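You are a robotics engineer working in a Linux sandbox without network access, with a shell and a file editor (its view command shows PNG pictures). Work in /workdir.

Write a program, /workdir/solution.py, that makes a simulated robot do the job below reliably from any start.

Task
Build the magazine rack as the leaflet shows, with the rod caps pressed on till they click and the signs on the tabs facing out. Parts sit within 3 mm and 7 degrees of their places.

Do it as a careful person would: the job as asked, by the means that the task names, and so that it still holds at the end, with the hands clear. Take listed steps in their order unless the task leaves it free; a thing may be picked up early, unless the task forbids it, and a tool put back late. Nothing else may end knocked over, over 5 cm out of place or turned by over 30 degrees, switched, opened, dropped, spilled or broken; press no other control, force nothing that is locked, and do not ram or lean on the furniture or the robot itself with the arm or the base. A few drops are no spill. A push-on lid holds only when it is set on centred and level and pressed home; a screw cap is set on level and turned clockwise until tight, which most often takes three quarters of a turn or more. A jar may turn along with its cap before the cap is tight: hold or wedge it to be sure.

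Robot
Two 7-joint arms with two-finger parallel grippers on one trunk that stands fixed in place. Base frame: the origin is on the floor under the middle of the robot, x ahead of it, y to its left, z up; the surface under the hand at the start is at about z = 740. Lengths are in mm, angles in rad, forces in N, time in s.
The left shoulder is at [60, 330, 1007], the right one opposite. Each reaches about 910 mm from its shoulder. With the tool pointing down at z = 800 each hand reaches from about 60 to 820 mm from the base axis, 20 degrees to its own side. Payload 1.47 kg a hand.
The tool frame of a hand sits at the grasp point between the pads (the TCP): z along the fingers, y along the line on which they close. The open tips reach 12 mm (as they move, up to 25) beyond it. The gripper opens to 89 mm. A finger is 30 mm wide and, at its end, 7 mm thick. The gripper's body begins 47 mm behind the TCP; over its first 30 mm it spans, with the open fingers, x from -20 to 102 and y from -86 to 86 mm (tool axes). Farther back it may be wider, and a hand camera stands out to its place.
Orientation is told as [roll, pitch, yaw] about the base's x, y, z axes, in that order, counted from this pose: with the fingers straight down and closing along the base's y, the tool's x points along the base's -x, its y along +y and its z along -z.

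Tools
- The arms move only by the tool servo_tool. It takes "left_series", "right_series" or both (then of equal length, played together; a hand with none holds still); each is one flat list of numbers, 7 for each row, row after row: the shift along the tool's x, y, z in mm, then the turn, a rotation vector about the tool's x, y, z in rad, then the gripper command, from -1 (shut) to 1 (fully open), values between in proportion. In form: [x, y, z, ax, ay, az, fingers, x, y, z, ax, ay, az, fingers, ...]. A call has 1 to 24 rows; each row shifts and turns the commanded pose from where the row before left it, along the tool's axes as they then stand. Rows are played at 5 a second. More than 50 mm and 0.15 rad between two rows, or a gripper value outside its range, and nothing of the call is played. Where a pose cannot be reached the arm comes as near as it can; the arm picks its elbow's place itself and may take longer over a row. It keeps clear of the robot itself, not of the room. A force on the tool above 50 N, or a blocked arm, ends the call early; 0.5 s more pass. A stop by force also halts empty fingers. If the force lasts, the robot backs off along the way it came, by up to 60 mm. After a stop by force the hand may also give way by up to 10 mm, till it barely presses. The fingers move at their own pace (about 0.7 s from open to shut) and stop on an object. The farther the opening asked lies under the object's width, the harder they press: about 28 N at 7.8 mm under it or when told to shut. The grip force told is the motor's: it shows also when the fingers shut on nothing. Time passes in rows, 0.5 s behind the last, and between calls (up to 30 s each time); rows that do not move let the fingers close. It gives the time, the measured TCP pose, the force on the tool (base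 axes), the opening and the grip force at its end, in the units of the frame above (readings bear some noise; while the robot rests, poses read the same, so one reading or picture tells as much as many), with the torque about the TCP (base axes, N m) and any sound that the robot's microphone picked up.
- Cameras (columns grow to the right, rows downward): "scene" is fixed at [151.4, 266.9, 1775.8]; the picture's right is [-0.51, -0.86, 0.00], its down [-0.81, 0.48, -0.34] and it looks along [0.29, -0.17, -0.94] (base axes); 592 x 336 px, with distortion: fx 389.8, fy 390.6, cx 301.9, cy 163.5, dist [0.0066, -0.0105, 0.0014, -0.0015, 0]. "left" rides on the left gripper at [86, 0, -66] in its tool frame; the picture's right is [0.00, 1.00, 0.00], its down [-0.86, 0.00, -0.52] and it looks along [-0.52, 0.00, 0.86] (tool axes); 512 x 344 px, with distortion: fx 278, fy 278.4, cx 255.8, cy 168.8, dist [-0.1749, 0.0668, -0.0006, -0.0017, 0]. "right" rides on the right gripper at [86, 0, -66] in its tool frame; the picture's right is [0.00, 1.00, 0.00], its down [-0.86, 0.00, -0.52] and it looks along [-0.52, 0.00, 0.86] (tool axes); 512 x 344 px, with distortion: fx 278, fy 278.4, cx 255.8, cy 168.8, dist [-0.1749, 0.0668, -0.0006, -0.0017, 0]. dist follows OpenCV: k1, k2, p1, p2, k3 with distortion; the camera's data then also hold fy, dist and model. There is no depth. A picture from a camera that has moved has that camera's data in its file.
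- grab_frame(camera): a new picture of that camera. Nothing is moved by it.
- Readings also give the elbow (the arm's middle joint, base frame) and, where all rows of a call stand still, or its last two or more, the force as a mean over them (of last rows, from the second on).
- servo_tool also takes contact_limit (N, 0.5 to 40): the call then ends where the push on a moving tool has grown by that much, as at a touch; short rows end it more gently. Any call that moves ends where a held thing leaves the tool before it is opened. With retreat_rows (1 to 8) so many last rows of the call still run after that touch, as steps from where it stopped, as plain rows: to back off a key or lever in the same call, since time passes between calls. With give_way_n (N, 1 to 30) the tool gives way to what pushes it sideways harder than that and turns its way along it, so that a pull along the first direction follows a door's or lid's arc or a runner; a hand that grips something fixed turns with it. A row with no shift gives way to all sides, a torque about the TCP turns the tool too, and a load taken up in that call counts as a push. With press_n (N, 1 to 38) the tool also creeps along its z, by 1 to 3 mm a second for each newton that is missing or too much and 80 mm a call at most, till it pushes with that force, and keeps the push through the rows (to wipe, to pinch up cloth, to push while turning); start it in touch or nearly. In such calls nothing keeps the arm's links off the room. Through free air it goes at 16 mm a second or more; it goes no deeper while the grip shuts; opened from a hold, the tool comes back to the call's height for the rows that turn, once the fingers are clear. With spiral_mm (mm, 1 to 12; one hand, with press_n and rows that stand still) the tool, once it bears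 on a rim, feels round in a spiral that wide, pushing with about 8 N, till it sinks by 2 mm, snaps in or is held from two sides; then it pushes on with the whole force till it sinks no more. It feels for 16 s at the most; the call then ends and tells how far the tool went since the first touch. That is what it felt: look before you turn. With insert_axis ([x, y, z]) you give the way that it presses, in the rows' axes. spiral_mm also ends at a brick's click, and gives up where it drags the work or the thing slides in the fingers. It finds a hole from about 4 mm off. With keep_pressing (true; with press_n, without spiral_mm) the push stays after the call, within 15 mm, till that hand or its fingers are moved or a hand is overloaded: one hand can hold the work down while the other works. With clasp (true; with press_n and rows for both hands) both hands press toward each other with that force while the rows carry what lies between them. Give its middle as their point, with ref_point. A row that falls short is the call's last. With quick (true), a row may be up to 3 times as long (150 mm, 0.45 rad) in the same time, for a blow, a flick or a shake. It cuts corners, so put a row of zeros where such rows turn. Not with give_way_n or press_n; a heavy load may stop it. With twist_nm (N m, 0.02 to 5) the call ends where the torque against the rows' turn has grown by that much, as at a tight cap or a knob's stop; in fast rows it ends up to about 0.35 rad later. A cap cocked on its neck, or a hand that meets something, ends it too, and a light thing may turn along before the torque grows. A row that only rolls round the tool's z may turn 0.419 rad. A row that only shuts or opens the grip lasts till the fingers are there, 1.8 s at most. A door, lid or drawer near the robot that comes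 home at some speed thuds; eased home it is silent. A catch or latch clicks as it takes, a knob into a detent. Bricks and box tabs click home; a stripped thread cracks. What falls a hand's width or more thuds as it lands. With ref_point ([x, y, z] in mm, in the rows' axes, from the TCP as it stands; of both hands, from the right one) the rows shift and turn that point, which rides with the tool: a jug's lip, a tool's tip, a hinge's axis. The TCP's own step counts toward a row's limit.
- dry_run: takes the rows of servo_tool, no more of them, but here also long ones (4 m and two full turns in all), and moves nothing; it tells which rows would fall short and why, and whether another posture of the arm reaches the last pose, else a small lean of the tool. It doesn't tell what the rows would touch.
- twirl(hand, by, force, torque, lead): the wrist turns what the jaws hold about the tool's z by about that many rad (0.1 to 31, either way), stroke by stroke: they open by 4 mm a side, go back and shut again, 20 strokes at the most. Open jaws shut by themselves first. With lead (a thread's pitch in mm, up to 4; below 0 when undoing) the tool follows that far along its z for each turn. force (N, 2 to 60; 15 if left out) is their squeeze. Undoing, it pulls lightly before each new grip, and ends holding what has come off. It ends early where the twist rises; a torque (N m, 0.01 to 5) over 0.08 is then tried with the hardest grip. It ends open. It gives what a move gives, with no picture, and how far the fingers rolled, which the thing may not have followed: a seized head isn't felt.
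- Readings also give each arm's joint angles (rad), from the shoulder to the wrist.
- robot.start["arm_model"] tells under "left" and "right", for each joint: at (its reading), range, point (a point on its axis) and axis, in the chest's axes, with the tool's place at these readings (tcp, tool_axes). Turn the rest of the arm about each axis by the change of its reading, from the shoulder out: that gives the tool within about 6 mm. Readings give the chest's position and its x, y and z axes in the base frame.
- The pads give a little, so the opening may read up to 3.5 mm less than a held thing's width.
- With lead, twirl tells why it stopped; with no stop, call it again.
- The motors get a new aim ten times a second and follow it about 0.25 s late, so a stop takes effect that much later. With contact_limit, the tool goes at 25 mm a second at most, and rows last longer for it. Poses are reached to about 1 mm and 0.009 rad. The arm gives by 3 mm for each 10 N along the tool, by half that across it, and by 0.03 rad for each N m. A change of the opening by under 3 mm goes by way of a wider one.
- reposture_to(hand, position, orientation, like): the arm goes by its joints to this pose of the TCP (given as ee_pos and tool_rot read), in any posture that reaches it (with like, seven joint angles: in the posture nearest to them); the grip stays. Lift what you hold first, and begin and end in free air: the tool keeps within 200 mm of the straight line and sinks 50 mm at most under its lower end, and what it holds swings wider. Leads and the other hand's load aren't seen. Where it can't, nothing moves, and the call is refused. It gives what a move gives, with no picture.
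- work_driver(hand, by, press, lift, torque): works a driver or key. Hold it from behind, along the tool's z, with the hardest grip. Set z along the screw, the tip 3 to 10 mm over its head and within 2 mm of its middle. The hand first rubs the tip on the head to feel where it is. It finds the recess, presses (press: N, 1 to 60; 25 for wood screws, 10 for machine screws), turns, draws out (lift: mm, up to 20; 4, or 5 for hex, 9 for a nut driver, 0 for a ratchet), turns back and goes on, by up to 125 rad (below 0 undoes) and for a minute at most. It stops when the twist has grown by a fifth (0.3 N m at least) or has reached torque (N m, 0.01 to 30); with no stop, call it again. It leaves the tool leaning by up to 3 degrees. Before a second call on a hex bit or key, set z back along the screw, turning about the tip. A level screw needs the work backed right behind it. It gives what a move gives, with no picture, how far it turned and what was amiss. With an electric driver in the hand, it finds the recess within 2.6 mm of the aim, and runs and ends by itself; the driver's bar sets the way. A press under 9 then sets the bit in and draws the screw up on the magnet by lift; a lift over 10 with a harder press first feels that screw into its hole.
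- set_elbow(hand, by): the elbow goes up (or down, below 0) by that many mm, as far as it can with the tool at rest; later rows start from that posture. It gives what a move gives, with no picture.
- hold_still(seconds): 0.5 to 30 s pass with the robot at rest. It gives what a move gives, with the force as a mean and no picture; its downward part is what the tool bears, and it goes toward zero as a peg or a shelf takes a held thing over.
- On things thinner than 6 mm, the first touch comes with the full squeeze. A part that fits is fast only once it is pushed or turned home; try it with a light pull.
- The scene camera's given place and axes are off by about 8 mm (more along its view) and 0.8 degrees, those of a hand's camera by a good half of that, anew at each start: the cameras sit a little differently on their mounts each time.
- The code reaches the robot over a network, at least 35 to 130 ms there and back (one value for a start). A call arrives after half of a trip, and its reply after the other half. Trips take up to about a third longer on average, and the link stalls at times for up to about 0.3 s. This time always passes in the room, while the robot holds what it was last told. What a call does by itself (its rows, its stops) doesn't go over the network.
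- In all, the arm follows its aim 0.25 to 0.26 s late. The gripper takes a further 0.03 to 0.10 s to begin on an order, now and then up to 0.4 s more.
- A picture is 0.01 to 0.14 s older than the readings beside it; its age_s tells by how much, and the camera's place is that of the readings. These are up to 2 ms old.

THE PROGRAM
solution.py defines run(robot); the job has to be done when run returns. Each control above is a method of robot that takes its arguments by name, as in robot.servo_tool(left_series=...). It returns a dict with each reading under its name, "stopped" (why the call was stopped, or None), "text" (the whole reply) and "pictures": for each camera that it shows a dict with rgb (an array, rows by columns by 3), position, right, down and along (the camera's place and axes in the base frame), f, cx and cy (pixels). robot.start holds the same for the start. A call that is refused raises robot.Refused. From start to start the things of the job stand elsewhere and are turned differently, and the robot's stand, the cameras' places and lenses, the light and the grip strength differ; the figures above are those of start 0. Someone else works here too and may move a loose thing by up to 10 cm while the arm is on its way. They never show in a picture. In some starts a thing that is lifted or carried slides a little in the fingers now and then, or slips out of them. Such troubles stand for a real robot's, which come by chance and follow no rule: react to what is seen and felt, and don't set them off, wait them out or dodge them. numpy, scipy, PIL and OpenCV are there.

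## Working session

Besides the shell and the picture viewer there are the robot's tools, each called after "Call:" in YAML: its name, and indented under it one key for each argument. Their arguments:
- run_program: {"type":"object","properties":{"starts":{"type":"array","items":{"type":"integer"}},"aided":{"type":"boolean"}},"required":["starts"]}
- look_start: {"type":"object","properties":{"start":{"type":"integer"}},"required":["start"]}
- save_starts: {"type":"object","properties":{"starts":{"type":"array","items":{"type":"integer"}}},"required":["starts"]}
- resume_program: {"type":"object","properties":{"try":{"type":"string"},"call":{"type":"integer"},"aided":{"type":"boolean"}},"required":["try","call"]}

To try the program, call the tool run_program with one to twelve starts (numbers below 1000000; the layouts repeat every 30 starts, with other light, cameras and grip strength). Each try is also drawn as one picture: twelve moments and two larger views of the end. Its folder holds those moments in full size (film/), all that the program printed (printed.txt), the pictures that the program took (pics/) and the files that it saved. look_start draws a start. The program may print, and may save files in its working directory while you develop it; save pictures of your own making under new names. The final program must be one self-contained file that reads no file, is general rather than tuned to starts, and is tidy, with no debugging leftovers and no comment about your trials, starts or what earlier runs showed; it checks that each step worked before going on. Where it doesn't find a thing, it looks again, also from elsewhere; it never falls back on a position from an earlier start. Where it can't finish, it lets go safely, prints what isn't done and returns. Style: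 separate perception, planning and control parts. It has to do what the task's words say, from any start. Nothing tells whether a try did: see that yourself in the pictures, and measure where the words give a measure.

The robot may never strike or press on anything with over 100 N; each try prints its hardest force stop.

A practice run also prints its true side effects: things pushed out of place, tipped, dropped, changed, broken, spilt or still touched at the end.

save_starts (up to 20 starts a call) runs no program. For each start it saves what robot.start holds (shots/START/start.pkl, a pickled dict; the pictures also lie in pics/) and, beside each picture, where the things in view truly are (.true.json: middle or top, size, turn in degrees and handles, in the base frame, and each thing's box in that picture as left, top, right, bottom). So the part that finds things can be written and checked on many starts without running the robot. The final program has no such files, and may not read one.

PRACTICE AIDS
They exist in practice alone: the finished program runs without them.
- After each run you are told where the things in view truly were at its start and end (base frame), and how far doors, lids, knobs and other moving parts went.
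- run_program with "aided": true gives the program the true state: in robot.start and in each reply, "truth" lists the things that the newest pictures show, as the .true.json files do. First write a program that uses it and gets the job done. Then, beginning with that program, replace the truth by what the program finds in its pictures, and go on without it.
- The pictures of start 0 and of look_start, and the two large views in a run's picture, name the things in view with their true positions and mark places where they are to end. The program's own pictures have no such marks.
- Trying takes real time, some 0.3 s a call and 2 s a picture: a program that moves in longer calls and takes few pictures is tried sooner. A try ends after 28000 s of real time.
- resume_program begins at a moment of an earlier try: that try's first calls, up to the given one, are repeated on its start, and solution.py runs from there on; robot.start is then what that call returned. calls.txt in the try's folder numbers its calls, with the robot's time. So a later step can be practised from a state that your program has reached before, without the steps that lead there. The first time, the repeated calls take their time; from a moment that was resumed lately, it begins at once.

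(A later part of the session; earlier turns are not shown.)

```bash
cd /workdir; cat src/7_steps.py
```

```text
# ---------------------------------------------------------------------------------------------
# Control: the workplace
# ---------------------------------------------------------------------------------------------

class Bench:
    """Knows the hands, where the rack stands and what is in it."""

    def __init__(self, robot):
        self.link = Link(robot)
        self.left, self.right = self.link.hands
        self.tab_hand = None
        self.rack = self.mat = None
        self.built = []            # the parts in the rack, with their places there
        self.sightings = {}        # by a part's name: where such parts were seen in their holders,
        self.fetched = {}          # and the load that was last taken from there

    def other(self, hand):
        return self.right if hand is self.left else self.left

    def travel(self, hand, target, opening=None, step=40, rest=0):
        """Takes a hand over everything to a pose. Its fingers move only once they are up."""
        corners = [self.rack @ pose for pose in route(self.rack.inv() @ hand.aim, self.rack.inv() @ target)]
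        if opening not in (None, hand.opening):
            if distance(hand.aim, corners[0]) > 5:
                hand.go(corners.pop(0), step=step)
            hand.opening = opening
        hand.go(*corners, step=step, rest=rest)

    def look_from(self, hand, viewpoint_on_rack):
        self.travel(hand, self.rack @ viewpoint_on_rack, opening=None if hand.load else FULL_GAP, rest=2)
        return hand.look()

    def park(self, hand):
        self.travel(hand, self.mat @ at(z=BASE_SIZE[2]) @ PARKING[hand.side])

    # Step 1: the base -------------------------------------------------------------------------

    def survey_base(self):
        for hand in (self.left, self.right):
            hand.go(hand.aim.shifted((0, 0, max(0.0, TABLE_Z + 340 - hand.aim.p[2]))))
        self.right.swing_to(tool_at((400, -400, TABLE_Z + 340), 120))
        overviews = [viewpoint((x, y, MAT_Z), 450, 180, 80) for x, y in ((450, 130), (450, 330), (400, -70))]
        self.left.swing_to(overviews[0])
        for overview in overviews:
            self.left.go(overview)
            views = [self.left.look()]
            self.rack, quality = find_base(views[0])
            if quality > GOOD_FIT:
                break
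        else:
            raise Trouble("the base is not to be seen")
        for hand in (self.left, self.right):
            views += [self.look_from(hand, viewpoint(*sight)) for sight in CALIBRATION_SIGHTS[hand.side]]
            self.rack, quality = calibrate(views, self.rack)
            self.mat = self.rack @ at(z=-BASE_SIZE[2])
            note('cal', P6(self.rack), quality, hand.camera.mount_error * [1, 1, 1, 1e3, 1e3, 1e3])
            if quality < GOOD_FIT:
                raise Trouble("the pictures of the base do not agree")
            hand.camera.grey = grey_of_mat([view for view in views if view.camera is hand.camera], self.mat)
            if hand is self.left:
                self.park(hand)

    def base_shape(self):
        standing = [(part.plate, place, 0.05 * part.plate.height) for part, place in self.built if part.plate]
        return behind(standing, BASE_SHAPE, Pose())

    def follow_base(self, hand, view, noise=0.9):
        """Keeps up with the base, which stands loose. Tells whether the picture showed it about where it was."""
        shape = self.base_shape()
        found = first = refit_base([view], shape, self.rack)
        if found.quality < GOOD_FIT:
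            note('base lost', found.quality)
            lookouts = BASE_FROM_FRONT if hand is self.tab_hand else BASE_FROM_RIGHT
            found = refind_base([self.look_from(hand, lookout) for lookout in lookouts], shape, self.rack)
        note('base', P6(self.rack.inv() @ found.pose)[[0, 1, 5]], round(found.quality, 2))
        if found.quality < GOOD_FIT:
            raise Trouble("the base is not to be seen")
        corners = grid((-130, 130), (-80, 80))
        shift = np.linalg.norm(found.pose @ corners - self.rack @ corners, axis=1).max()
        if shift > noise:
            self.rack = found.pose
        return found is first and shift < 5

    # Taking and leaving parts -----------------------------------------------------------------

    def sight(self, hand, part):
        """Where such a part lies, from an earlier look or a new one."""
        known = self.sightings.setdefault(part.name, [])
        for lookout in part.lookouts:
            if not known:
                known += part.finder([self.look_from(hand, place) for place in lookout], self.mat, part)
        if not known:
            raise Missing(f"no {part.name} is to be seen in its holder")
        return known.pop(0).pose

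    def fetch(self, hand, part):
        """Takes a part and lifts it out of its holder, unless the hand has it already."""
        if hand.load:
            return
        for _ in range(3):
            place = self.sight(hand, part)
            above = (place @ part.grasp).shifted(55 * UP)
            self.travel(hand, above, opening=part.opening, rest=2)
            place, quality = fit([hand.look()], part.at_rest, place, (1.5, 1.5, 0.3, 0, 0, 1))
            note('close', part.name, P6(self.rack.inv() @ place), round(quality, 2))
            if quality > FAIR_FIT and self.grip(hand, part, place):
                hand.load = self.fetched[part.name] = Load(part, squared_by_pads(part, hand.pose.inv() @ place), place)
                self.learn_sign(hand)
                hand.go(hand.aim.shifted(25 * UP), step=10)
                return
            hand.go(above)
            self.sightings[part.name].clear()
        raise Missing(f"the {part.name} could not be taken from its holder")

    def learn_sign(self, hand):
        if hand.load.part.plate is TAB and hand.load.sign is None:
            view = hand.look()
            hand.load.sign = sign_pattern(view, [view.tool @ hand.load.held])[0]

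    def grip(self, hand, part, place):
        """Shuts the fingers on a part; a little higher, if they catch on its holder."""
        grasp = place @ part.grasp
        hand.close_in(grasp.shifted(28 * UP), UP, (12,))
        if hand.feel(grasp, limit=5, step=4):
            note('grip blocked', P6(grasp.inv() @ hand.pose))
            return False
        for lift in (0, 1, 2):
            if lift:
                hand.go(grasp.shifted(lift * UP))
            hand.open_to(0)
            note('grip', lift, hand.gap, P6(grasp.inv() @ hand.pose))
            if hand.holds(part):
                return True
            hand.open_to(part.opening)
        return False

    def measure_load(self, hand, view):
        """Finds how the part lies between the fingers. Tells whether the picture showed it."""
        load, tool = hand.load, view.tool if view.camera is hand.camera else hand.pose
        guess = tool @ load.held
        found = find_carried(view, load.part, guess) if load.sign is None else follow_sign(view, load.sign, guess)
        note('held', P6(guess.inv() @ found.pose), round(found.quality, 2))
        if found.quality > FAIR_FIT:
            load.held = tool.inv() @ found.pose
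        return found.quality > FAIR_FIT

    def release(self, hand, opening=None):
        """Lets a standing part settle between barely opened fingers before they leave it."""
        hand.open_to(hand.load.part.width + 3.5, rest=4)
        hand.load = None
        if opening:
            hand.open_to(opening)
        hand.go(hand.aim.shifted(35 * UP), step=10)

    def leave(self, hand):
        """Lets go of a rod's head or of a cap."""
        hand.load = None
        hand.open_to(ROD_PART.opening)
        hand.go(hand.aim @ at(z=-50), step=15)


# ---------------------------------------------------------------------------------------------
# Control: getting back a part that is out of its place
# ---------------------------------------------------------------------------------------------

class Retriever(Bench):
    """Looks for parts that have fallen or been moved, and gets them into the hand that needs them."""

    spot = None                    # where the part in hand can be set down

    def way_for(self, hand, target):
        return high_way(hand.side, hand.aim, target, hand.load_points(), self.rack.p[2] + FREE_HEIGHT)

    def retreat(self, hand):
        if distance(hand.aim, RETREATS[hand.side]) > 80:
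            hand.go(*self.way_for(hand, RETREATS[hand.side]))

    def survey(self, aside):
        """Pictures of the whole project board, from places that are shifted aside by so much."""
        rows = [(hand, SURVEYS[hand.side]) for hand in self.link.hands]
        views = []
        for hand, viewpoints in rows + [(self.tab_hand, FRONT_SURVEY)] * bool(self.tab_hand):
            self.retreat(self.other(hand))
            hand.go(*self.way_for(hand, self.rack @ viewpoints[0]))
            for place in viewpoints:
                hand.raise_elbow()
                if hand.reaches([self.rack @ place.shifted(aside)]):
                    views.append(self.look_from(hand, place.shifted(aside)))
        found = refit_base(nearest_views(views, self.rack @ (-80, 0, 0), 4), self.base_shape(), self.rack)
        note('survey base', P6(self.rack.inv() @ found.pose)[[0, 1, 5]], round(found.quality, 2))
        if found.quality > GOOD_FIT:
            self.rack = found.pose
        return views

    def get_back(self, worker, part, place, missing):
        """Sees to it that a lost part is in its holder or in the worker's hand, unless it is in its place.

        Tells whether it is in its place.
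        """
        self.sightings.clear()
        if self.right.holds(ROD_PART):
            self.leave(self.right)
        for hand in self.link.hands:
            hand.go(*self.way_for(hand, hand.aim)[:-1], step=20)
        tried, shifts = [], [(0, 0, 0), (40, 35, 0), (15, -35, 40)]
        for _ in range(10):
            things, strays = take_stock(self.survey(shifts[0]), self.mat, self.rack, self.built, missing and part)
            poses = [pose for kind, pose in strays if kind is part]
            note('strays', [(kind.name, P6(self.mat.inv() @ pose).tolist()) for kind, pose in strays])
            if not poses and sum(kind is part for kind, _ in things) < part.count:
                shifts.pop(0)
                if not shifts:
                    raise Trouble(f"the {part.name} is nowhere to be seen")
                continue
            placed = part.plate is TAB and any(stands_in_slot(pose, self.rack @ place) for pose in poses)
            if placed or not poses or self.recover(worker, Scene(self.mat, self.rack, things), part, poses, tried):
                self.retreat(self.other(worker))
                worker.go(*self.way_for(worker, self.rack @ RESUMING["tabs" if part.plate is TAB else worker.side]))
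                worker.raise_elbow()
                return placed
        raise Trouble(f"the {part.name} could not be got back")

    def recover(self, worker, scene, part, poses, tried):
        """One try at a stray part, in a way not tried yet. Tells whether the worker has it in its usual grasp."""
        for hand in self.link.hands:
            self.retreat(hand)
        if choice := self.choose_pick(worker, scene, part, poses, tried):
            hand, pose, pick = choice
            note('pick', hand.side, 'grasp', P6(pick.grasp @ FINGERS_DOWN).round(), 'open', round(pick.opening), 'scoop', round(np.degrees(pick.scoop)), 'axis', (pose @ pick.tool).axes[:, 2], 'at', (self.mat.inv() @ pose @ pick.tool.p).round())
            tried.append(pose @ pick.tool)
            self.spot = scene.free_spot(part, pose)
            return self.pick_up(hand, part, pose, pick) and self.pass_on(hand, worker, part)
        if choice := part.is_board and self.choose_shove(worker, scene, part, poses, tried):
            hand, start, end = choice
            note('shove', hand.side, P6(self.mat.inv() @ start @ FINGERS_DOWN).round(), (end.p - start.p).round())
            tried.append(start)
            self.shove(hand, start, end)
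            return False
        raise Trouble(f"the {part.name} lies where the fingers cannot get at it")

    def gets_to(self, hand, *tools):
        before = tools[0] @ at(z=-STANDOFF)
        return wrist_allows(hand.side, before) and hand.reaches([*self.way_for(hand, before), before, *tools])

    def choose_pick(self, worker, scene, part, poses, tried):
        """The easiest pick within reach, as (hand, the part's pose, pick)."""
        beyond = {side: [] for side in SHOULDERS}
        for side, pose, pick in islice(ranked_picks(scene, part, poses, worker.side), 1500):
            tool = pose @ pick.tool
            if not (is_near(tool, tried, 8, 0.2) or is_near(tool, beyond[side], 30, 0.12)):
                if self.gets_to(getattr(self, side), tool):
                    return getattr(self, side), pose, pick
                beyond[side].append(tool)
        note('beyond', sum(map(len, beyond.values())))
        return None

    def choose_shove(self, worker, scene, part, poses, tried):
        """A push after which a board can be picked, as (hand, the tool's start and end)."""
        for pose in poses:
            for shift, ways in shoves(scene, part, pose):
                choice = next(((hand, start, end) for (start, end), hand in product(ways, self.link.hands)
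                               if not is_near(start, tried, 8, 0.2) and self.gets_to(hand, start, end)), None)
                moved = pose.shifted(shift)
                if choice and self.choose_pick(worker, scene.changed(pose, moved), part, [moved], []):
                    return choice
        return None

    def approach(self, hand, tool):
        """Comes down and then along the fingers, nearly to a pose. Tells whether nothing was in the way."""
        hand.go(*self.way_for(hand, tool @ at(z=-STANDOFF)))
        for back in (STANDOFF, 35, 25):
            if hand.feel(tool @ at(z=-back), limit=6, step=8):
                note('approach blocked', P6(tool.inv() @ hand.pose))
                return False
            hand.go(hand.aim)
        return True

    def shove(self, hand, start, end):
        """Pushes in strokes, since the finger's friction on the edge presses a board down more and more."""
        hand.opening = 0
        if self.approach(hand, start):
            if hand.feel(start, limit=3, step=2):
                hand.go(hand.aim @ at(z=hand.aim.step_to(hand.pose)[2] - 1))
            end, back = hand.aim.shifted(end.p - start.p), 5 * unit(start.p - end.p)
            for _ in range(8):
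                met = hand.feel(end, limit=9, step=2.5)
                note('shoved', met, P6(end.inv() @ hand.pose), hand.reading('wrist_force'))
                hand.go(hand.aim.shifted(back))
                if not met:
                    break
        hand.feel(hand.aim @ at(z=-STANDOFF), limit=10, step=5)

    def pick_up(self, hand, part, pose, pick):
        """Takes a stray part and lifts it free. Tells whether it is held."""
< truncated lines 295-538 >
...lf.right
        if self.tab_hand is self.left:
            self.right.go(tool_at((450, -600, TABLE_Z + 340), 90))
        self.tab_hand.swing_to(self.rack @ tool_at((-60, -150, 310), 0))

    def set_tab(self, part, index):
        if not self.tab_hand:
            self.choose_tab_hand()
        hand = self.tab_hand
        self.fetch(hand, part)
        for attempt in range(5):
            hover = hand.bringing(self.rack @ tab_slot(index) @ at(z=DIP + 10 + 3 * attempt))
            self.carry_tab(hover)
            view = hand.look()
            if self.measure_load(hand, view) and self.follow_base(hand, view, noise=0):
                if self.enter_slot(hand, TAB, self.rack @ tab_slot(index), unsure=hand.load_pose.p - view.pose.p):
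                    return self.release(hand)
        raise Trouble(f"the {part.name} does not go into its slot")

    def carry_tab(self, target):
        hand = self.tab_hand
        if distance(hand.aim, target) < 40:
            hand.go(hand.aim.shifted(12 * UP), target, step=10, rest=2)
        else:
            hand.go(*(self.rack @ pose for pose in lane(*(self.rack.inv() @ pose for pose in (hand.aim, target)))),
                    step=25, rest=2)

    def secure_tab(self, part, index):
        if not self.press_tab(index):
            raise Lost(f"the {part.name} has not stayed in its slot")
        if index and not self.press_tab(index - 1):
            raise Trouble("the tab beside it has left its slot")

    def press_tab(self, index):
        """Pushes a tab home with the shut fingers. The height at which they stop tells whether it is there."""
        hand = self.tab_hand
        on_top = self.rack @ tab_slot(index) @ pinch((0, 6, TAB.height - SLOT_DEPTH), -90, 13, 0, 1.4)
        hand.opening = 0
        hand.go(on_top.shifted(22 * UP), on_top.shifted(12 * UP), step=15, rest=2)
        for limit in (5, 10, 15):
            met = hand.feel(on_top.shifted(-7 * UP), limit=limit, step=1.2)
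            too_high = hand.pose.p[2] - on_top.p[2]
            note('pressed', index, met, (hand.pose.p - on_top.p).round(2), hand.reading('wrist_force'))
            if too_high < 1.3:
                break
        hand.go(on_top.shifted(22 * UP), step=15)
        if too_high > 2.5:
            raise Trouble("a tab is jammed in its slot")
        return too_high > -3

    # Step 4: the rods -------------------------------------------------------------------------

    def thread_rod(self, end):
        hand = self.right
        self.park(self.left)
        if not hand.load:
            self.follow_base(hand, self.look_from(hand, WATCH_POST))
        self.fetch(hand, ROD_PART)
        place = self.rack @ rod_place(end)
        before = place @ at(y=-ROD_LENGTH - 15)
        hand.go(hand.bringing(before @ at(y=-30)), hand.bringing(before), step=30, rest=2)
        for _ in range(5):
            if self.measure_load(hand, hand.look()):
                hand.close_in(hand.bringing(before @ at(y=10)), -place.axes[:, 1], (10, 5))
                if self.push_rod(place):
                    hand.load = None
                    self.straighten_boards(end)
                    self.leave(hand)
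                    return
            hand.go(hand.bringing(before), step=10, rest=2)
        raise Trouble("the rod does not go through the boards")

    def push_rod(self, place):
        """Tells whether the rod went through. Once two boards guide it, the hand gives way to them."""
        hand = self.right
        if hand.feel(hand.bringing(place @ at(y=-135)), limit=6, step=5):
            note('rod blocked', P6(place.inv() @ hand.load_pose), hand.reading('wrist_force'), hand.reading('torque'))
            return False
        for _ in range(4):
            hand.feel(hand.bringing(place @ at(y=-1)), limit=6, step=5, give_way_n=1)
            note('rod', P6(place.inv() @ hand.load_pose), hand.reading('wrist_force'), hand.reading('torque'))
            if (place.inv() @ hand.load_pose).p[1] > -5:
                return True
            hand.go(hand.aim.shifted(-12 * place.axes[:, 1]), step=6)
        return False

    def take_rod(self, end):
        """Grips a rod that lies in the rack by its head and brings it to its place. Gives that place."""
        hand = self.right
        for lookout in (WATCH_POST, WATCH_POST.shifted((40 * end, -40, 0))):
            view = self.look_from(hand, lookout)
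            self.follow_base(hand, view)
            head = find_along([view], HEAD_END, self.rack @ rod_place(end) @ at(z=-0.7), 16)
            note('head', P6((self.rack @ rod_place(end)).inv() @ head.pose), round(head.quality, 2))
            if head.quality > GOOD_FIT:
                break
        else:
            raise Trouble("the rod's head is not to be seen")
        place = self.rack @ rod_place(end) @ at(y=-1)
        grasp = place @ at(y=place.step_to(head.pose)[1]) @ ROD_PART.grasp
        self.travel(hand, grasp @ at(z=-60), opening=ROD_PART.opening)
        hand.go(grasp @ at(z=-30))
        if not hand.feel(grasp, limit=5, step=5):
            hand.open_to(0)
        if not hand.holds(ROD_PART):
            raise Trouble("the rod's head could not be gripped")
        hand.go(place @ ROD_PART.grasp, step=3)
        return place

    # Step 5: the caps -------------------------------------------------------------------------

    def fit_cap(self, end):
        """The left hand presses a cap on while the right one backs the rod."""
        hand, backer = self.left, self.right
        self.park(backer)
        self.fetch(hand, CAP_PART)
        self.travel(hand, hand.bringing(cap_place(self.rack @ rod_place(end)) @ at(y=60)), step=35)
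        rod = self.take_rod(end)
        before = cap_place(rod) @ at(y=45)
        hand.go(hand.bringing(before), step=10, rest=2)
        for _ in range(4):
            if self.measure_load(hand, hand.look()) and self.press_cap(rod):
                self.leave(hand)
                backer.go(rod @ ROD_PART.grasp, step=3)
                self.straighten_boards(end)
                self.leave(backer)
                return
            hand.go(hand.bringing(before), step=10, rest=2)
            backer.go(rod @ ROD_PART.grasp, step=3)
        raise Trouble("the cap does not click")

    def press_cap(self, rod):
        """Presses the cap on, and rocks it if it is home but askew. Tells whether it clicked."""
        hand, backer = self.left, self.right
        place, outward = cap_place(rod), rod.axes[:, 1]
        hand.close_in(hand.bringing(place @ at(y=20)), outward, (12, 6))
        self.link.sounds = ""
        met = hand.feel(hand.bringing(place @ at(y=2)), limit=8, step=1.5)
        for _ in range(10):
            note(met, P6(place.inv() @ hand.load_pose), hand.reading('wrist_force'), backer.reading('wrist_force'), (rod.inv() @ backer.pose @ ROD_PART.grasp.inv()).p, self.link.sounds)
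            if "snap" in self.link.sounds or outward @ hand.reading("wrist_force") > 8:
                break
            self.link.together({hand: hand.aim.shifted(-1.5 * outward), backer: backer.aim.shifted(1.5 * outward)}, 2)
        pressed = hand.aim @ hand.load.held @ at(y=CAP_BORE_DEPTH / 2)
        for roll in (-4, 4, -8, 8, 0):
            if "snap" not in self.link.sounds:
                self.link.together({hand: hand.bringing(pressed @ at(roll=roll) @ at(y=-CAP_BORE_DEPTH / 2))}, 4)
                note('rock', roll, hand.reading('wrist_force'), self.link.sounds)
        return "snap" in self.link.sounds

    # Setting the rack straight ----------------------------------------------------------------

    def leans(self, views):
        """For each board that is to be seen: how far its top lies to the left of its slot, its plate and its place."""
        leans = []
        for part, place in self.built:
            if part.is_board:
                found = find_along(views, part.at_rest, self.rack @ place, 19)
                if found.quality > FAIR_FIT:
                    leans.append(((self.rack @ place).step_to(found.pose)[1], part.plate, self.rack @ place))
        note('  leans', [round(float(a), 1) for a, *_ in leans])
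        return sorted(leans, key=lambda lean: -abs(lean[0]))

    def straighten_boards(self, end):
        """Stands up the boards that a rod has dragged along, while the right hand still holds that rod."""
        before = np.inf
        for _ in range(10):
            leans = self.leans([self.look_from(self.left, TOP_VIEW)])
            worst = abs(leans[0][0]) if leans else 0
            if worst < 2.8 or before - 0.7 < worst < 5.5:
                break
            before = worst
            self.straighten(*leans[0], -45 * end)
        self.park(self.left)

    def straighten(self, lean, plate, place, x):
        """Takes a board's top loosely between the fingers and brings it over its slot."""
        hand, top = self.left, place @ at(x, z=plate.height)
        grasp = pinch((0, 0, 0), 180, 0, plate.thickness, 10)
        self.travel(hand, top @ at(y=lean, z=25) @ grasp, opening=20)
        if not hand.feel(top @ at(y=lean) @ grasp, limit=4, step=4):
            hand.open_to(plate.thickness + 3.5)
            hand.go(top @ at(y=-1.5 * np.sign(lean)) @ grasp, step=2, rest=2)
            hand.open_to(18)
        hand.go(hand.aim.shifted(25 * UP), step=10)

    def rod_offset(self, end, from_left, from_right):
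        """How far a rod lies from its place; None if its head or its cap is not to be seen."""
        rod = self.rack @ rod_place(end) @ at(z=-0.7)
        head = find_along([from_right], HEAD_END, rod, 16)
        cap = find_along([from_left], CAP_END, cap_place(rod), 16)
        note('  rod', end, P6(rod.inv() @ head.pose)[:3], round(head.quality, 2), P6(cap_place(rod).inv() @ cap.pose)[:3], round(cap.quality, 2))
        if min(head.quality, cap.quality) < FAIR_FIT or abs(cap_place(head.pose).step_to(cap.pose)[1]) > 3:
            return None
        return abs(rod.step_to(head.pose)[1] + 0.6)

    def true_up(self):
        """Checks the boards, rods and caps, and sets them straight if they are not."""
        for aside in (0, -30, 20, -50, 0, -30):
            self.follow_base(self.right, self.look_from(self.right, WATCH_POST))
            self.park(self.right)
            views = [self.look_from(self.left, place.shifted((aside, 0, 0))) for place in (LEFT_VIEW, RIGHT_VIEW)]
            self.park(self.left)
            leans = self.leans(views)
            offsets = {end: self.rod_offset(end, *views) for end in (-1, 1)}
            if None in offsets.values() or len(leans) < DIVIDER_PART.count + END_BOARD_PART.count:
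                continue
            end = max(offsets, key=offsets.get)
            if offsets[end] < 1.6 and abs(leans[0][0]) < 3.5:
                return
            self.take_rod(end)
            self.straighten_boards(end)
            self.leave(self.right)
        raise Trouble("the boards, rods and caps are not all to be seen in their places")

    # The whole job ----------------------------------------------------------------------------

    def steps(self):
        def boards(part, slots):
            return [Step(f"{part.name} {k + 1}", partial(self.set_board, part, slot), part, seated(board_slot(slot)))
                    for k, slot in enumerate(slots)]

        ends = {"near": -1, "far": 1}
        return [Step("finding the base", self.survey_base),
                *boards(DIVIDER_PART, DIVIDER_SLOTS),
                *boards(END_BOARD_PART, END_BOARD_SLOTS),
                *(Step(f"{name} rod", partial(self.thread_rod, end), ROD_PART, rod_place(end))
                  for name, end in ends.items()),
                *(Step(f"{name} cap", partial(self.fit_cap, end), CAP_PART, cap_place(rod_place(end)))
                  for name, end in ends.items()),
                Step("setting the boards straight", self.true_up),
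                *(Step(part.name, partial(self.set_tab, part, k), part, seated(tab_slot(k)),
                       partial(self.secure_tab, part, k)) for k, part in enumerate(TAB_PARTS))]

    def carry_out(self, step):
        """Does a step. If its part goes astray, it gets it back and begins anew."""
        loss = None
        for _ in range(6):
            worker = self.tab_hand or (self.right if step.part is ROD_PART else self.left)
            try:
                if not (loss and self.get_back(worker, step.part, step.place, isinstance(loss, Missing))):
                    step.action()
                if step.finish:
                    step.finish()
                if step.part:
                    self.built.append((step.part, step.place))
                return
            except Lost as error:
                print(f"Looking again, since {error}.")
                note(f"Looking again, since {error}")
                loss = error
        raise loss

    def put_back(self, hand):
        """Returns a load to where it was taken. One that is caught in the rack is left there."""
        load = hand.load
        if not hand.feel(hand.aim.shifted(20 * UP), limit=8, step=4):
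            home = hand.bringing(load.home)
            high = max(hand.aim.p[2], home.p[2] + END_BOARD.height + 25 if load.part.is_board else 0)
            hand.go(hand.aim.shifted((high - hand.aim.p[2]) * UP))
            self.travel(hand, home.shifted((high - home.p[2]) * UP))
            for across in (0, 1.5, -1.5):
                hand.go((home @ at(y=across)).shifted(35 * UP))
                hand.feel((home @ at(y=across)).shifted(-2 * UP), limit=5, step=2)
                if hand.pose.p[2] - home.p[2] < 5:
                    break
        self.release(hand, load.part.opening)

    def stand_clear(self):
        """Lets go of everything safely and lifts both hands."""
        for hand in (self.left, self.right):
            try:
                carrying = hand.load and clear_of_rack(hand.load.part, self.rack.inv() @ hand.load_pose)
                if hand.holds(ROD_PART) and not carrying:
                    self.leave(hand)
                elif hand.load and hand.load.home:
                    self.put_back(hand)
                elif hand.load:
                    self.lay_down(hand)
                hand.go(hand.aim.shifted(max(0.0, MAT_Z + BASE_SIZE[2] + OVER_ALL - hand.aim.p[2]) * UP))
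            except Trouble as trouble:
                print(f"The {hand.side} hand is not clear, since {trouble}")


def run(robot):
    builder = Builder(robot)
    steps = builder.steps()
    steps = dev_steps(builder)
    for count, step in enumerate(steps):
        note('=====', step.name)
        try:
            builder.carry_out(step)
        except Trouble as trouble:
            print(f"Stopped at: {step.name}, since {trouble}.")
            note(f"Stopped at: {step.name}, since {trouble}.")
            print("Not done:", ", ".join(left.name for left in steps[count:]))
            break
    else:
        print("The rack is built.")
    builder.stand_clear()
```

```bash
cd /workdir; sed -n 293,540p src/7_steps.py
```

```text
    def pick_up(self, hand, part, pose, pick):
        """Takes a stray part and lifts it free. Tells whether it is held."""
        tool = pose @ pick.tool
        hand.opening = pick.opening
        if self.approach(hand, tool) and self.shut_on(hand, tool, pick):
            held = at(z=hand.pose.step_to(tool)[2]) @ pick.grasp.inv()
            if arc := hoisting(part, pose, hand.aim, pick):
                held = self.hoist(hand, pick, arc)
            if (part is not ROD_PART or self.draw_out(hand, pose)) and self.lift_free(hand, pick, tool):
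                hand.load = Load(as_picked(part, pick), held)
                return True
        hand.open_to(pick.opening)
        hand.feel(hand.aim @ at(z=-STANDOFF), limit=10, step=5)
        return False

    def lift_free(self, hand, pick, tool):
        """Lifts a part until it lies flat between the pads, and tells so, or else sets it back."""
        for lift in (30, 45, 45, 45):
            if pick.admits(hand.gap) and (lift == 30 or not hand.holds(pick)):
                stopped = hand.feel(within_reach(hand.side, hand.aim.shifted(lift * UP)), limit=15, step=5)
                note('pick lifted', round(lift), stopped, hand.gap, hand.reading('wrist_force'), hand.reading('torque'))
        if pick.admits(hand.gap) and not hand.holds(pick):
            hand.feel(tool, limit=5, step=5)
            return False
        return hand.holds(pick)

    def shut_on(self, hand, tool, pick):
        """Feels the last of the way to a stray part and grips it, lightly at first. Tells whether it is there."""
        met = hand.feel(tool @ at(z=5 * pick.grounded), limit=4, step=2)
        note('pick in', met, P6(tool.inv() @ hand.pose), hand.reading('wrist_force'))
        if distance(hand.pose, tool) > 12:
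            return False
        if pick.grounded and met:
            hand.go(hand.aim @ at(z=hand.aim.step_to(hand.pose)[2] - 0.8))
        for opening in (pick.width + 4, pick.width - 5):
            hand.open_to(opening, rest=3)
        if pick.admits(hand.gap):
            hand.open_to(0)
        note('pick shut', hand.gap, hand.reading('wrist_force'))
        return pick.admits(hand.gap)

    def draw_out(self, hand, rod):
        """Takes a rod back out of any holes that it has got into. Tells whether it is free of them."""
        way = drawing_out(self.rack, rod, hand.aim)
        note('draw out', [P6(hand.aim.inv() @ tool) for tool in way])
        return not any(hand.feel(tool, limit=6, step=4, give_way_n=1) for tool in way)

    def hoist(self, hand, pick, arc):
        """Raises a scooped board on its foot and reaches down over it to the full depth. Gives how it is held."""
        depth = np.clip(pick.depth_at(hand.gap), 0, pick.depth)
        for tool in arc:
            if hand.feel(within_reach(hand.side, tool), limit=15, step=5):
                break
        note('hoisted', round(depth, 1), hand.gap, hand.reading('wrist_force'), hand.reading('torque'))
        if hand.holds(pick) and depth < 9:
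            hand.open_to(pick.width + 4)
            hand.go(hand.aim @ at(z=BOARD_DEPTH - depth), step=20)
            hand.open_to(0)
            depth = BOARD_DEPTH
        return at(z=pick.depth - depth) @ pick.grasp.inv()

    def pass_on(self, hand, worker, part):
        """Brings a part from hand to hand into the worker's usual grasp, and tells so, or else lays it down."""
        for _ in range(6):
            if hand is worker and usual_hold(part, hand.load.held.inv()):
                load = self.fetched.get(part.name) or Load(part, None)
                load.held, hand.load = usual_hold(part, hand.load.held.inv()), load
                self.learn_sign(hand)
                return True
            pick = hand.load.pick
            meeting = self.plan_meeting(hand, passing_takes(part, pick) if hand is worker else final_takes(part, pick))
            if not meeting:
                break
            if self.hand_over(hand, part, *meeting):
                hand = self.other(hand)
        self.lay_down(hand)
        return False

    def plan_meeting(self, giver, takes):
        """The first of the takes for which both hands can meet, and the giver's way there."""
        taker, held = self.other(giver), giver.load.held
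        point = (400, self.rack.p[1] - 200, self.rack.p[2] + 310)
        for take, yaw in product(takes, (0, -25, 25, -50, 50)):
            grasps = {giver.side: held.inv(), taker.side: take.grasp}
            way = self.way_for(giver, meeting_place(grasps["left"], grasps["right"], point, yaw) @ held.inv())
            tool = way[-1] @ held @ take.grasp
            if wrist_allows(giver.side, way[-1]) and wrist_allows(taker.side, tool):
                if giver.reaches(way) and taker.reaches([*self.way_for(taker, tool @ at(z=-160)), tool]):
                    note('handover', giver.side, yaw, P6(take.grasp @ FINGERS_DOWN), P6(way[-1] @ FINGERS_DOWN), P6(tool @ FINGERS_DOWN))
                    return take, way
        return None

    def look_across(self, taker, tool):
        """Before it takes a board over, a hand looks from one side at how that lies in the other's fingers."""
        for turn in (90, -90):
            way = self.way_for(taker, tool @ at(z=-160, yaw=turn) @ at(x=110))
            if wrist_allows(taker.side, way[-1]) and taker.reaches(way):
                taker.go(*way, rest=2)
                self.measure_load(self.other(taker), taker.look())
                return

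    def hand_over(self, giver, part, take, way):
        """Tells whether the other hand has taken the load over."""
        taker, load = self.other(giver), giver.load
        giver.go(*way, step=30, rest=2)
        taker.opening = take.opening
        planned = giver.load_pose @ take.grasp
        if part.is_board:
            self.look_across(taker, planned)
        tool = giver.load_pose @ take.grasp
        if not (is_near(tool, [planned], 40, 0.2) and hands_apart(load.pick, take, 4)):
            note('turned too far')
            self.retreat(taker)
            return False
        taker.go(*self.way_for(taker, tool @ at(z=-160)), tool @ at(z=-80))
        taker.close_in(tool @ at(z=-32), -tool.axes[:, 2], (24, 12))
        met = taker.feel(tool, limit=4, step=3)
        taker.open_to(0, rest=4)
        note('taken', met, P6(tool.inv() @ taker.pose), taker.gap, taker.reading('wrist_force'), taker.reading('torque'))
        leaver, opening = taker, take.opening
        if taker.holds(take):
            taker.load = Load(as_picked(part, take), taker.pose.inv() @ tool @ take.grasp.inv())
            leaver, opening, giver.load = giver, load.part.width + 16, None
        leaver.open_to(opening, rest=4)
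        leaver.go(leaver.aim @ at(z=-80), step=15)
        self.retreat(leaver)
        return leaver is giver

    def lay_down(self, hand):
        """Sets the load down on the free spot."""
        attitude = setting_down(hand.load.part, hand.load.held, self.mat)
        points = attitude @ hand.load.held @ hand.load.part.core
        low, high = points.min(0), points.max(0)
        over = attitude.shifted(self.spot + 8 * UP - (*(low + high)[:2] / 2, low[2]))
        hand.go(*(within_reach(hand.side, tool) for tool in self.way_for(hand, over)), step=30)
        if not hand.feel(over.shifted(25 * UP), limit=3, step=8):
            hand.feel(over.shifted(-10 * UP), limit=3, step=2)
        self.release(hand, hand.load.part.opening)


# ---------------------------------------------------------------------------------------------
# The job, step by step
# ---------------------------------------------------------------------------------------------

class Step(NamedTuple):
    name: str
    action: Callable
    part: Part = None              # the part that it adds to the rack,
    place: Pose = None             # its place there,
    finish: Callable = None        # and what is left to do once it is in that place


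class Builder(Retriever):
    """Does the leaflet's steps."""

    # Steps 2, 3 and 6: flat parts into slots --------------------------------------------------

    def dip_corner(self, hand, plate, slot, unsure):
        """Feels for the slot with a lower corner of the tilted plate. Gives where across it went in, if it did.

        A stop on the rim tells the corner's true height, which corrects its place along the unsure direction.
        """
        def corner():
            return slot.inv() @ hand.load_pose @ (-plate.length / 2, 0, 0)

        misses = []
        for _ in range(8):
            across = next_try(misses)
            over, dipped = (hand.bringing(tilted_in(slot, plate, plate.inset, across, lift, plate.tilt))
                            for lift in (DIP + 2.5, 0))
            hand.close_in(over, UP, () if misses else (8, 4))
            blocked = hand.feel(dipped, limit=3, step=0.7)
            note('peck', round(across, 2), blocked, corner().round(2), hand.reading('wrist_force'))
            if not blocked or corner()[2] < 1.7 - DIP:
                return across
            error = corner()[2] + PRESSED_IN
            if abs(error) > 2.5:
                break
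            if not misses:
                hand.load.held = hand.pose.inv() @ hand.load_pose.shifted(-error * unsure / unsure[2])
            misses.append(corner()[1])
        return None

    def enter_slot(self, hand, plate, slot, unsure=UP):
        """Dips one corner into the slot, slides it to the slot's end and lowers the other. Tells whether it is in."""
        across = self.dip_corner(hand, plate, slot, unsure)
        if across is None:
            return False
        wall = hand.feel(hand.bringing(tilted_in(slot, plate, -2, across, 0, plate.tilt)), limit=3, step=0.7)
        inset = (slot.inv() @ hand.aim @ hand.load.held @ (-plate.length / 2, 0, DIP))[0] + plate.length / 2
        note('wall', wall, round(inset, 2), hand.reading('wrist_force'))
        lift = -1 - plate.last_tilt / 3.5
        for slack in (0, 0.6):
            lowered = tilted_in(slot, plate, inset + slack, across, lift, plate.last_tilt)
            hand.feel(hand.bringing(lowered), limit=6, step=1.2)
            note('level', P6(slot.inv() @ hand.load_pose), hand.reading('wrist_force'), hand.reading('torque'))
            if (slot.inv() @ hand.load_pose @ (plate.length / 2, 0, 0))[2] > -1.4:
                return False
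        return True

    def inspect_board(self):
        """Shows the carried board to the right camera."""
        hand = self.left
        shown = hand.bringing(self.rack @ INSPECTION)
        hand.go(hand.aim.shifted(UP * (shown.p[2] - hand.aim.p[2])), shown, step=30, rest=2)
        view = self.look_from(self.right, INSPECTOR)
        self.follow_base(self.right, view)
        seen = self.measure_load(hand, view)
        hand.load.held = squared_by_pads(hand.load.part, hand.load.held)
        return seen

    def grip_afresh(self, hand, plate, place):
        """Stands a board that has slid in the fingers on the base and grips it again."""
        hand.go(hand.bringing(place @ at(z=10)))
        if hand.feel(hand.bringing(place @ at(z=-8)), limit=4, step=1.5):
            hand.open_to(plate.thickness + 4, rest=4)
            hand.feel(place @ hand.load.part.grasp, limit=6, step=4)
            hand.open_to(0)
            hand.load.held = squared_by_pads(hand.load.part, hand.pose.inv() @ place)
            note('afresh', P6(hand.load.part.grasp @ hand.load.held), hand.gap)
        hand.go(hand.aim.shifted(25 * UP), step=10)

    def set_board(self, part, index):
        hand, plate = self.left, part.plate
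        self.travel(self.right, self.rack @ INSPECTOR)
        self.fetch(hand, part)
        for _ in range(4):
            if not self.inspect_board():
                continue
            slot = self.rack @ board_slot(index)
            hand.go(*(hand.bringing(slot @ at(z=height)) for height in (DIVIDER.height + 5, 25)), step=30)
            if abs(plate.height - (hand.load.held.inv() @ (0, 0, tip_reach(0)))[2] - BOARD_DEPTH) > DEPTH_SLACK:
                self.grip_afresh(hand, plate, slot @ at(y=-10))
            if self.enter_slot(hand, plate, slot):
                hand.feel(hand.aim.shifted(-12 * UP), limit=10, step=1.2)
                note('seated', P6(slot.inv() @ hand.load_pose), hand.reading('wrist_force'), hand.reading('torque'))
                if (slot.inv() @ hand.load_pose).p[2] < 2.7 - SLOT_DEPTH:
                    self.release(hand, part.opening)
                    return
        raise Trouble(f"the {part.name} does not go into its slot")

    def choose_tab_hand(self):
        """The tabs are set from the robot's side, by the arm that has more room there."""
        self.park(self.left)
        self.park(self.right)
        self.tab_hand = self.left if self.rack.p[1] < 135 else self.right
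        if self.tab_hand is self.left:
            self.right.go(tool_at((450, -600, TABLE_Z + 340), 90))
```

```bash
cd /workdir; cat src/4b_strays.py
```

```text
# ---------------------------------------------------------------------------------------------
# Perception: parts that are out of their places
# ---------------------------------------------------------------------------------------------

STRAY_FIT = 0.5
SKIN = 3.0                         # things are known by their cores, which lie so far under their surfaces


def plate_core(plate):
    points = filled((SKIN - plate.length / 2, 0, SKIN), (plate.length / 2 - SKIN, 0, plate.height - SKIN), 3)
    return points[points[:, 2] <= plate.top_at(points[:, 0]) - SKIN]


def round_core(profile):
    ys, radii = np.transpose(profile)
    points = filled((-radii.max(), ys[0] + SKIN, -radii.max()), (radii.max(), ys[-1] - SKIN, radii.max()), 2)
    return points[np.hypot(points[:, 0], points[:, 2]) <= np.interp(points[:, 1], ys, radii) - SKIN + 0.5]


def box_core(x, y, length, width, height):
    reach = np.array([length, width]) / 2 - SKIN
    return filled((*((x, y) - reach), SKIN), (*((x, y) + reach), height - SKIN), 3)


def screen(x, y, length, width, height):
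    """A box as a plate that hides things, with its pose."""
    return Plate("box", width, ((length / 2 - 2, 0), (length / 2 - 2, height - 2), (0, height - 2))), at(x, y)


def giving_way(plate, pose, points):
    """The least turn about its lower edge (rad) by which a standing board makes room for another's core."""
    x, y, z = (pose.inv() @ points).T
    beside = (np.abs(x) < plate.length / 2 - SKIN) & (z > 0) & (z < plate.top_at(x) - SKIN)
    turns = [-side * np.min((side * y[beside] - plate.thickness + 1) / z[beside], initial=0) for side in (1, -1)]
    return min(turns, key=abs)


class Scene:
    """What is known to stand on the table; `things` are parts with their poses."""

    def __init__(self, mat, rack, things):
        self.mat, self.rack, self.things = mat, rack, things
        self.standing = [(part.plate, pose, 0) for part, pose in things if part.plate]
        for frame, box in ((rack @ at(z=-BASE_SIZE[2]), (0, 0, *BASE_SIZE)), (mat, TAB_RAIL)):
            plate, pose = screen(*box)
            self.standing.append((plate, frame @ pose, 0))
        self.boards = [(part.plate, pose) for part, pose in things if part.is_board]
        base = box_core(0, 0, *BASE_SIZE) - BASE_SIZE[2] * UP
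        for x, y, length, width in slot_rectangles():
            base = base[(np.abs(base[:, :2] - (x, y)) > (length / 2 + SKIN, width / 2 + SKIN)).any(1)]
        fixed = np.concatenate([rack @ base, *(mat @ box_core(*holder) for holder in HOLDERS)])
        cores = [fixed, *(pose @ part.core for part, pose in things)]
        self.firm = KDTree(np.concatenate([fixed, *(pose @ part.core for part, pose in things if not part.is_board)]))
        self.cores = KDTree(np.concatenate(cores))
        self.owners = np.repeat(np.arange(len(cores)), [len(core) for core in cores])

    def changed(self, old, new=None):
        """The scene with the thing at one pose moved to another, or else taken away."""
        things = [(part, new if pose is old else pose) for part, pose in self.things]
        return Scene(self.mat, self.rack, [(part, pose) for part, pose in things if pose])

    def height_over_ground(self, points):
        local = self.mat.inv() @ points
        on_mat = (np.abs(local[:, :2]) < np.array(MAT_SIZE) / 2 + SKIN).all(1)
        return local[:, 2] + np.where(on_mat, 0, MAT_Z - TABLE_Z)

    def clearance(self, balls):
        """The least gap between balls and the things, the ground, the leaflet or what lies off the board's ends."""
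        centres, radii = balls[:, :3], balls[:, 3]
        x, y, z = (self.mat.inv() @ centres).T
        gaps = [self.cores.query(centres, distance_upper_bound=80)[0] - SKIN, self.height_over_ground(centres),
                np.maximum(190 + 0.4 * z - 0.9 * x, z - 260), np.maximum(480 - np.abs(y), z - 110)]
        return (np.min(gaps, axis=0) - radii).min()

    def count_between(self, tool, gap):
        """How many parts there are between the open fingers."""
        between = tool @ filled((-15, -gap / 2, tip_reach(gap) - 45), (15, gap / 2, tip_reach(gap) + 2), 3)
        apart, index = self.cores.query(between, distance_upper_bound=3)
        return np.count_nonzero(np.unique(self.owners[index[apart < 3]]))

    def free_spot(self, part, pose):
        """Where a part can be set down: a board where it lay, a small one where most room is."""
        if part.is_board:
            return self.mat @ (self.mat.inv() @ pose @ part.middle * (1, 1, 0))
        owner = self.owners[self.cores.query(pose @ part.middle)[1]]
        around = part.spots[:, None] + grid(span(30, 10), span(30, 10), [5])
        room = KDTree(self.cores.data[self.owners != owner]).query(self.mat @ around)[0]
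        return self.mat @ part.spots[room.min(1).argmax()]

    def has_room_for(self, core, overlap=0.015, lean=0.2):
        """Whether a thing can lie there without being in or through another; boards may lean away from it."""
        inside = (self.firm.query(core, distance_upper_bound=9)[0] < 3.3) | (self.height_over_ground(core) < -2)
        return inside.mean() < overlap and all(abs(giving_way(*board, core)) < lean for board in self.boards)


def edge_volume(views, scene, xs, ys, zs):
    """For each point of a grid, how well the pictures that show it agree that an edge runs through it along x."""
    frame = scene.mat
    points, section = frame @ grid(xs, ys, zs), frame @ grid([0], ys, zs)
    total = count = 0
    for view in views:
        right, down = view.slopes(None)
        along = unit(np.subtract(*view.project(frame @ grid((-100, 100), [(frame.inv() @ view.pose.p)[1]]))))
        across, lengthwise = (np.linalg.norm(right * u + down * v, axis=-1) for u, v in (along[::-1] * (1, -1), along))
        strength = np.float32(np.maximum(across - lengthwise, 0))
        pixels = view.project(points)
        shown = view.shows(pixels) & np.tile(~hidden(section, view.pose.p, scene.standing), len(xs))
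        total, count = total + shown * view.sample(strength / (strength + 0.06), pixels), count + shown
    return (total / np.maximum(count, 3)).reshape(len(xs), len(ys), len(zs))


def toppled_poses(views, scene, plate):
    """Poses of a board across the table for which its upper and lower rim lie on edges; the best come first."""
    cell, margin = 2.0, 95
    xs, ys, zs = span(90, 15), span(650, cell), np.arange(-50, 250, cell)
    volume = np.float32(ndimage.maximum_filter(edge_volume(views, scene, xs, ys, zs), (1, 3, 3)))
    rims = np.array([(x, 0, z) for x in xs for z in (0, plate.top_at(x))])
    weights = np.tile((1, 2), len(xs))
    rolls, places = span(98, 2), np.arange(len(ys) - 2 * margin)
    turns = list(product(span(5, 2.5), span(19.5, 1.5)))
    scores, poses = [], []
    for roll in rolls:
        heights = 24 if abs(roll) > 70 else 14
        sums = np.zeros((len(turns), len(places), heights), np.float32)
        for total, (pitch, yaw) in zip(sums, turns):
            cells = np.round(at(0, 0, 0, roll, pitch, yaw) @ rims / cell).astype(int) + (0, margin, 25)
            for k, (_, y, z) in enumerate(cells):
                total += weights[k] * volume[k // 2, y:y + len(places), z:z + heights]
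        turn, height = np.divmod(sums.transpose(1, 0, 2).reshape(len(places), -1).argmax(1), heights)
        scores.append(sums[turn, places, height])
        poses.append([(SLOT_X / 2, ys[margin + k], cell * height[k], roll, *turns[turn[k]]) for k in places])
    scores = np.array(scores)
    peaks = np.argwhere(scores == ndimage.maximum_filter(scores, (3, 5)))
    return (scene.mat @ at(*poses[roll][place]) for roll, place in peaks[np.argsort(-scores[tuple(peaks.T)])])


def upright_poses(views, scene, part):
    """Poses of a standing board for which its top lies on edges; the best come first."""
    shifts = grid([SLOT_X / 2], np.arange(-150, 400), (0, SLOT_DEPTH, BASE_SIZE[2]))
    return [found.pose for found in distinct(search(views, part.at_rest, [scene.mat], shifts), (9, 10, 30), 7)]


def plain_face(views, scene, pose):
    """The share of a board's face, as far as it shows, that looks like wood and is free of edges."""
    face = pose @ grid((-80, -65, -50, 50, 65, 80), [0], np.arange(12, 112, 2))
    standing = [(plate, place, 5) for plate, place, _ in scene.standing]
    plain = []
    for view in views:
        if abs(unit(view.pose.p - face.mean(0)) @ pose.axes[:, 1]) > 0.3:
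            pixels = view.project(face[~hidden(face, view.pose.p, standing)])
            pixels = pixels[view.shows(pixels)]
            red, _, blue = view.sample(view.rgb, pixels).T
            plain += list((view.sample(view.sharpness, pixels) < 0.055) & (red > 1.12 * blue))
    return np.mean(plain) if len(plain) > 40 else 0.0


def find_stray_board(views, scene, part):
    """A board that leans or lies on other things, or stands where it should not.

    Many long edges run alike on the table, so its short ones tell it from a chance pair of those.
    """
    def likely(guess):
        return next((pose for pose in (guess @ at(x) for x in (0, -50, 50))
                     if scene.has_room_for(pose @ core, 0.2, 0.4) and plain_face(views, scene, pose) > 0.8), None)

    def ends(eye):
        whole = part.whole.outline(eye)
        return whole.only(np.abs(whole.along[:, 2]) > 0.55)

    def settled(pose):
        near = nearest_views(views, pose @ part.middle, 7)
        return fit(near, behind(scene.standing, part.whole, pose), pose, (3, 3, 3, 3, 2, 2))

    def best_of(poses):
        pose, quality = settled(max(map(settled, poses), key=lambda found: found.quality).pose)
        near = nearest_views(views, pose @ part.middle, 7)
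        at_ends = fit(near, behind(scene.standing, Shape(ends), pose), pose, np.zeros(6), reaches=(1.5,)).quality
        note('   stray', P6(scene.mat.inv() @ pose).round(), round(quality, 2), round(at_ends, 2), round(plain_face(near, scene, pose), 2), scene.has_room_for(pose @ core))
        return Found(pose, np.sqrt(quality * at_ends) * plain_face(near, scene, pose) ** 2)

    fits, core = [], part.core[::7]
    guesses = chain(upright_poses(views, scene, part), islice(toppled_poses(views, scene, part.plate), 400))
    for pose in islice(filter(None, map(likely, guesses)), 30):
        near, shape = nearest_views(views, pose @ part.middle, 7), behind(scene.standing, Shape(ends), pose)
        shifted = distinct(search(near, shape, [pose], grid(span(60, 1.5), (-2, 0, 2))), (5, 9, 9), 3)
        fits.append(best_of(rough.pose for rough in shifted))
    for pose, _ in sorted(fits, key=lambda found: -found.quality)[:3]:
        fits.append(best_of(pose @ at(0, across, part.middle[2] + along, roll=roll) @ Pose(-part.middle)
                            for across, along, roll in [*grid(span(4, 4), [0], span(4, 4)), (0, -6, 0), (0, 6, 0)]))
    return max((found for found in fits if scene.has_room_for(found.pose @ core)), key=lambda found: found.quality,
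               default=Found(None, 0))


def nearest_views(views, point, count):
    return sorted(views, key=lambda view: np.linalg.norm((view.pose.p - point)[:2]))[:count]


def colour_crossings(views, scene, colour):
    """Patches of a colour that belong to nothing known, by where the most lines of sight to them meet."""
    rays = [(k, view.pose.p, unit(scene.mat @ spot - view.pose.p))
            for k, view in enumerate(views) for spot in islice(colour_spots(view, colour, scene.mat), 20)]
    if not rays:
        return []
    owners, eyes, ways = map(np.array, zip(*rays))
    flats = np.eye(3) - ways[:, :, None] * ways[:, None]
    spots = []
    for pair in np.argwhere(np.triu(ways @ ways.T < 0.98) & (owners[:, None] != owners)):
        point = np.linalg.solve(flats[pair].sum(0), np.einsum("nij,nj->i", flats[pair], eyes[pair]))
        misses = np.linalg.norm(np.cross(point - eyes, ways), axis=1)
        if misses[pair].max() < 3 and -5 < scene.height_over_ground(point[None])[0] < 190:
            spots.append(Found(Pose(point), len(set(owners[misses < 4])) - misses[pair].max() / 10))
    spots = distinct(sorted(spots, key=lambda spot: -spot.quality), (20, 20, 40), 30)
    return [spot.pose.p for spot in spots
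            if scene.cores.query(spot.pose.p)[0] > 3.5 and abs((scene.mat.inv() @ spot.pose.p)[0]) < 230]


def find_stray_at(views, scene, part, spot):
    """A small part whose coloured patch is at this spot, however it lies."""
    def shape_at(pose):
        return behind(scene.standing, part.whole, pose)

    poses = [Pose(spot) @ attitude @ Pose(-part.middle) for attitude in part.attitudes()]
    shifts = grid(span(4.5, 1.5), span(4.5, 1.5), span(2, 2))
    rough = []
    for pose in poses:
        scores = np.mean([edge_strength(view, shape_at(pose), pose, shifts) for view in views], axis=0)
        rough.append(Found(pose.shifted(shifts[scores.argmax()]), scores.max()))
    rough.sort(key=lambda found: -found.quality)
    fits = [fit(views, shape_at(pose), pose, (3, 3, 3, 12, 12, 12)) for pose, _ in rough[:8]]
    best = max(fits, key=lambda found: found.quality + 0.2 * scene.has_room_for(found.pose @ part.core))
    if part.reversal:
        fits = [fit(views, shape_at(pose), pose, (1, 1, 1, 3, 3, 3), reaches=(2.5, 1.5))
                for pose in (best.pose, best.pose @ part.reversal)]
        note('   reversal', [round(f.quality, 2) for f in fits])
        best = max(fits, key=lambda found: found.quality)
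    note('   stray', P6(scene.mat.inv() @ best.pose), round(best.quality, 2))
    return Found(sign_side(views, levelled(best.pose)), best.quality) if part.plate else best


def levelled(tab):
    """A tab that is nearly flat lies quite flat, since no step on the table is that low."""
    middle = tab @ at(z=TAB.height / 2)
    tilt = np.cross(middle.axes[:, 1], UP) * np.sign(middle.axes[2, 1])
    if np.linalg.norm(tilt) > 0.11:
        return tab
    return Pose(middle.p, rotation(tilt) @ middle.axes) @ at(z=-TAB.height / 2)


def sign_side(views, tab):
    """The pose of a tab that has been found by its outline, turned so that its sign is on the right face."""
    view = max(views, key=lambda view: abs(unit(view.pose.p - tab.p) @ tab.axes[:, 1]))
    if (view.pose.p - tab.p) @ tab.axes[:, 1] < 0:
        tab = tab @ at(yaw=180)
    colours = view.colours(tab @ grid(span(12, 1), [TAB.thickness / 2], SIGN_Z + span(12, 1)))
    variety = np.linalg.norm((colours / (colours.sum(1, keepdims=True) + 1)).std(0)) if len(colours) else 0
    note('   sign', round(variety, 3))
    return tab if variety > 0.02 else tab @ at(yaw=180)


def leaning(views, part, upright):
    """A board in a slot or a fork, where it has some play, by its top."""
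    found = find_along(nearest_views(views, upright.p, 3), part.at_rest, upright, 19)
    lean = upright.step_to(found.pose)[1] / part.plate.height
    return Found(upright.nudged((0, 0, 0, -lean, 0, 0)), found.quality)


def boards_in_forks(views, mat):
    for fork in FORKS:
        for part in (END_BOARD_PART, DIVIDER_PART):
            pose, quality = leaning(views, part, mat @ at(y=fork))
            note('   fork', fork, part.name, P6(pose)[3], round(quality, 2))
            if quality > GOOD_FIT:
                yield part, pose
                break


def find_stray(views, scene, part):
    """Such a part that is not among the things known."""
    if part.is_board:
        return find_stray_board(views, scene, part)
    finds = (find_stray_at(nearest_views(views, spot, 5), scene, part, spot)
             for spot in colour_crossings(views, scene, part.colour)[:4])
    return next((found for found in finds if found.quality > STRAY_FIT), Found(None, 0))


def in_holder(part, pose):
    return min(abs(pose.p[0] - lane) for lane in part.lanes) < 5 and abs(pose.yaw - part.yaw) < 12


def take_stock(views, mat, rack, built, doubted):
    """All parts with their poses, and those among them that are neither in the rack nor in their holders.

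    Parts of the doubted kind are taken for strays wherever they are.
    """
    seen, unseen, strays = [], [], []
    for part, place in built:
        pose, quality = leaning(views, part, rack @ place) if part.is_board else (rack @ place, 1)
        (seen if quality > FAIR_FIT else unseen).append((part, pose if quality > FAIR_FIT else rack @ place))

    def lacking(kind):
        return kind.count - sum(part is kind for part, _ in seen + unseen + strays)

    for part, pose in boards_in_forks(views, mat):
        if lacking(part) and part is not doubted:
            seen.append((part, pose))
    for part in KIT:
        if lacking(part) and part is not doubted and not part.is_board:
            finds = part.finder(nearest_views(views, mat @ (0, -260, 0), 3), mat, part)
            seen += [(part, pose) for pose, _ in finds if in_holder(part, mat.inv() @ pose)][:lacking(part)]
    for alike in (KIT[:2], *([part] for part in KIT[2:])):
        while wanted := list(filter(lacking, alike)):
            scene = Scene(mat, rack, seen + strays)
            part, (pose, quality) = max(((part, find_stray(views, scene, part)) for part in wanted),
                                        key=lambda find: find[1].quality)
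            if quality < STRAY_FIT:
                note('   lacking', [(part.name, lacking(part)) for part in wanted])
                break
            strays.append((part, pose))
            seen = [(kind, place.nudged((0, 0, 0, giving_way(kind.plate, place, pose @ part.core), 0, 0))
                     if kind.is_board and part.is_board else place) for kind, place in seen]
    return seen + unseen + strays, strays
```

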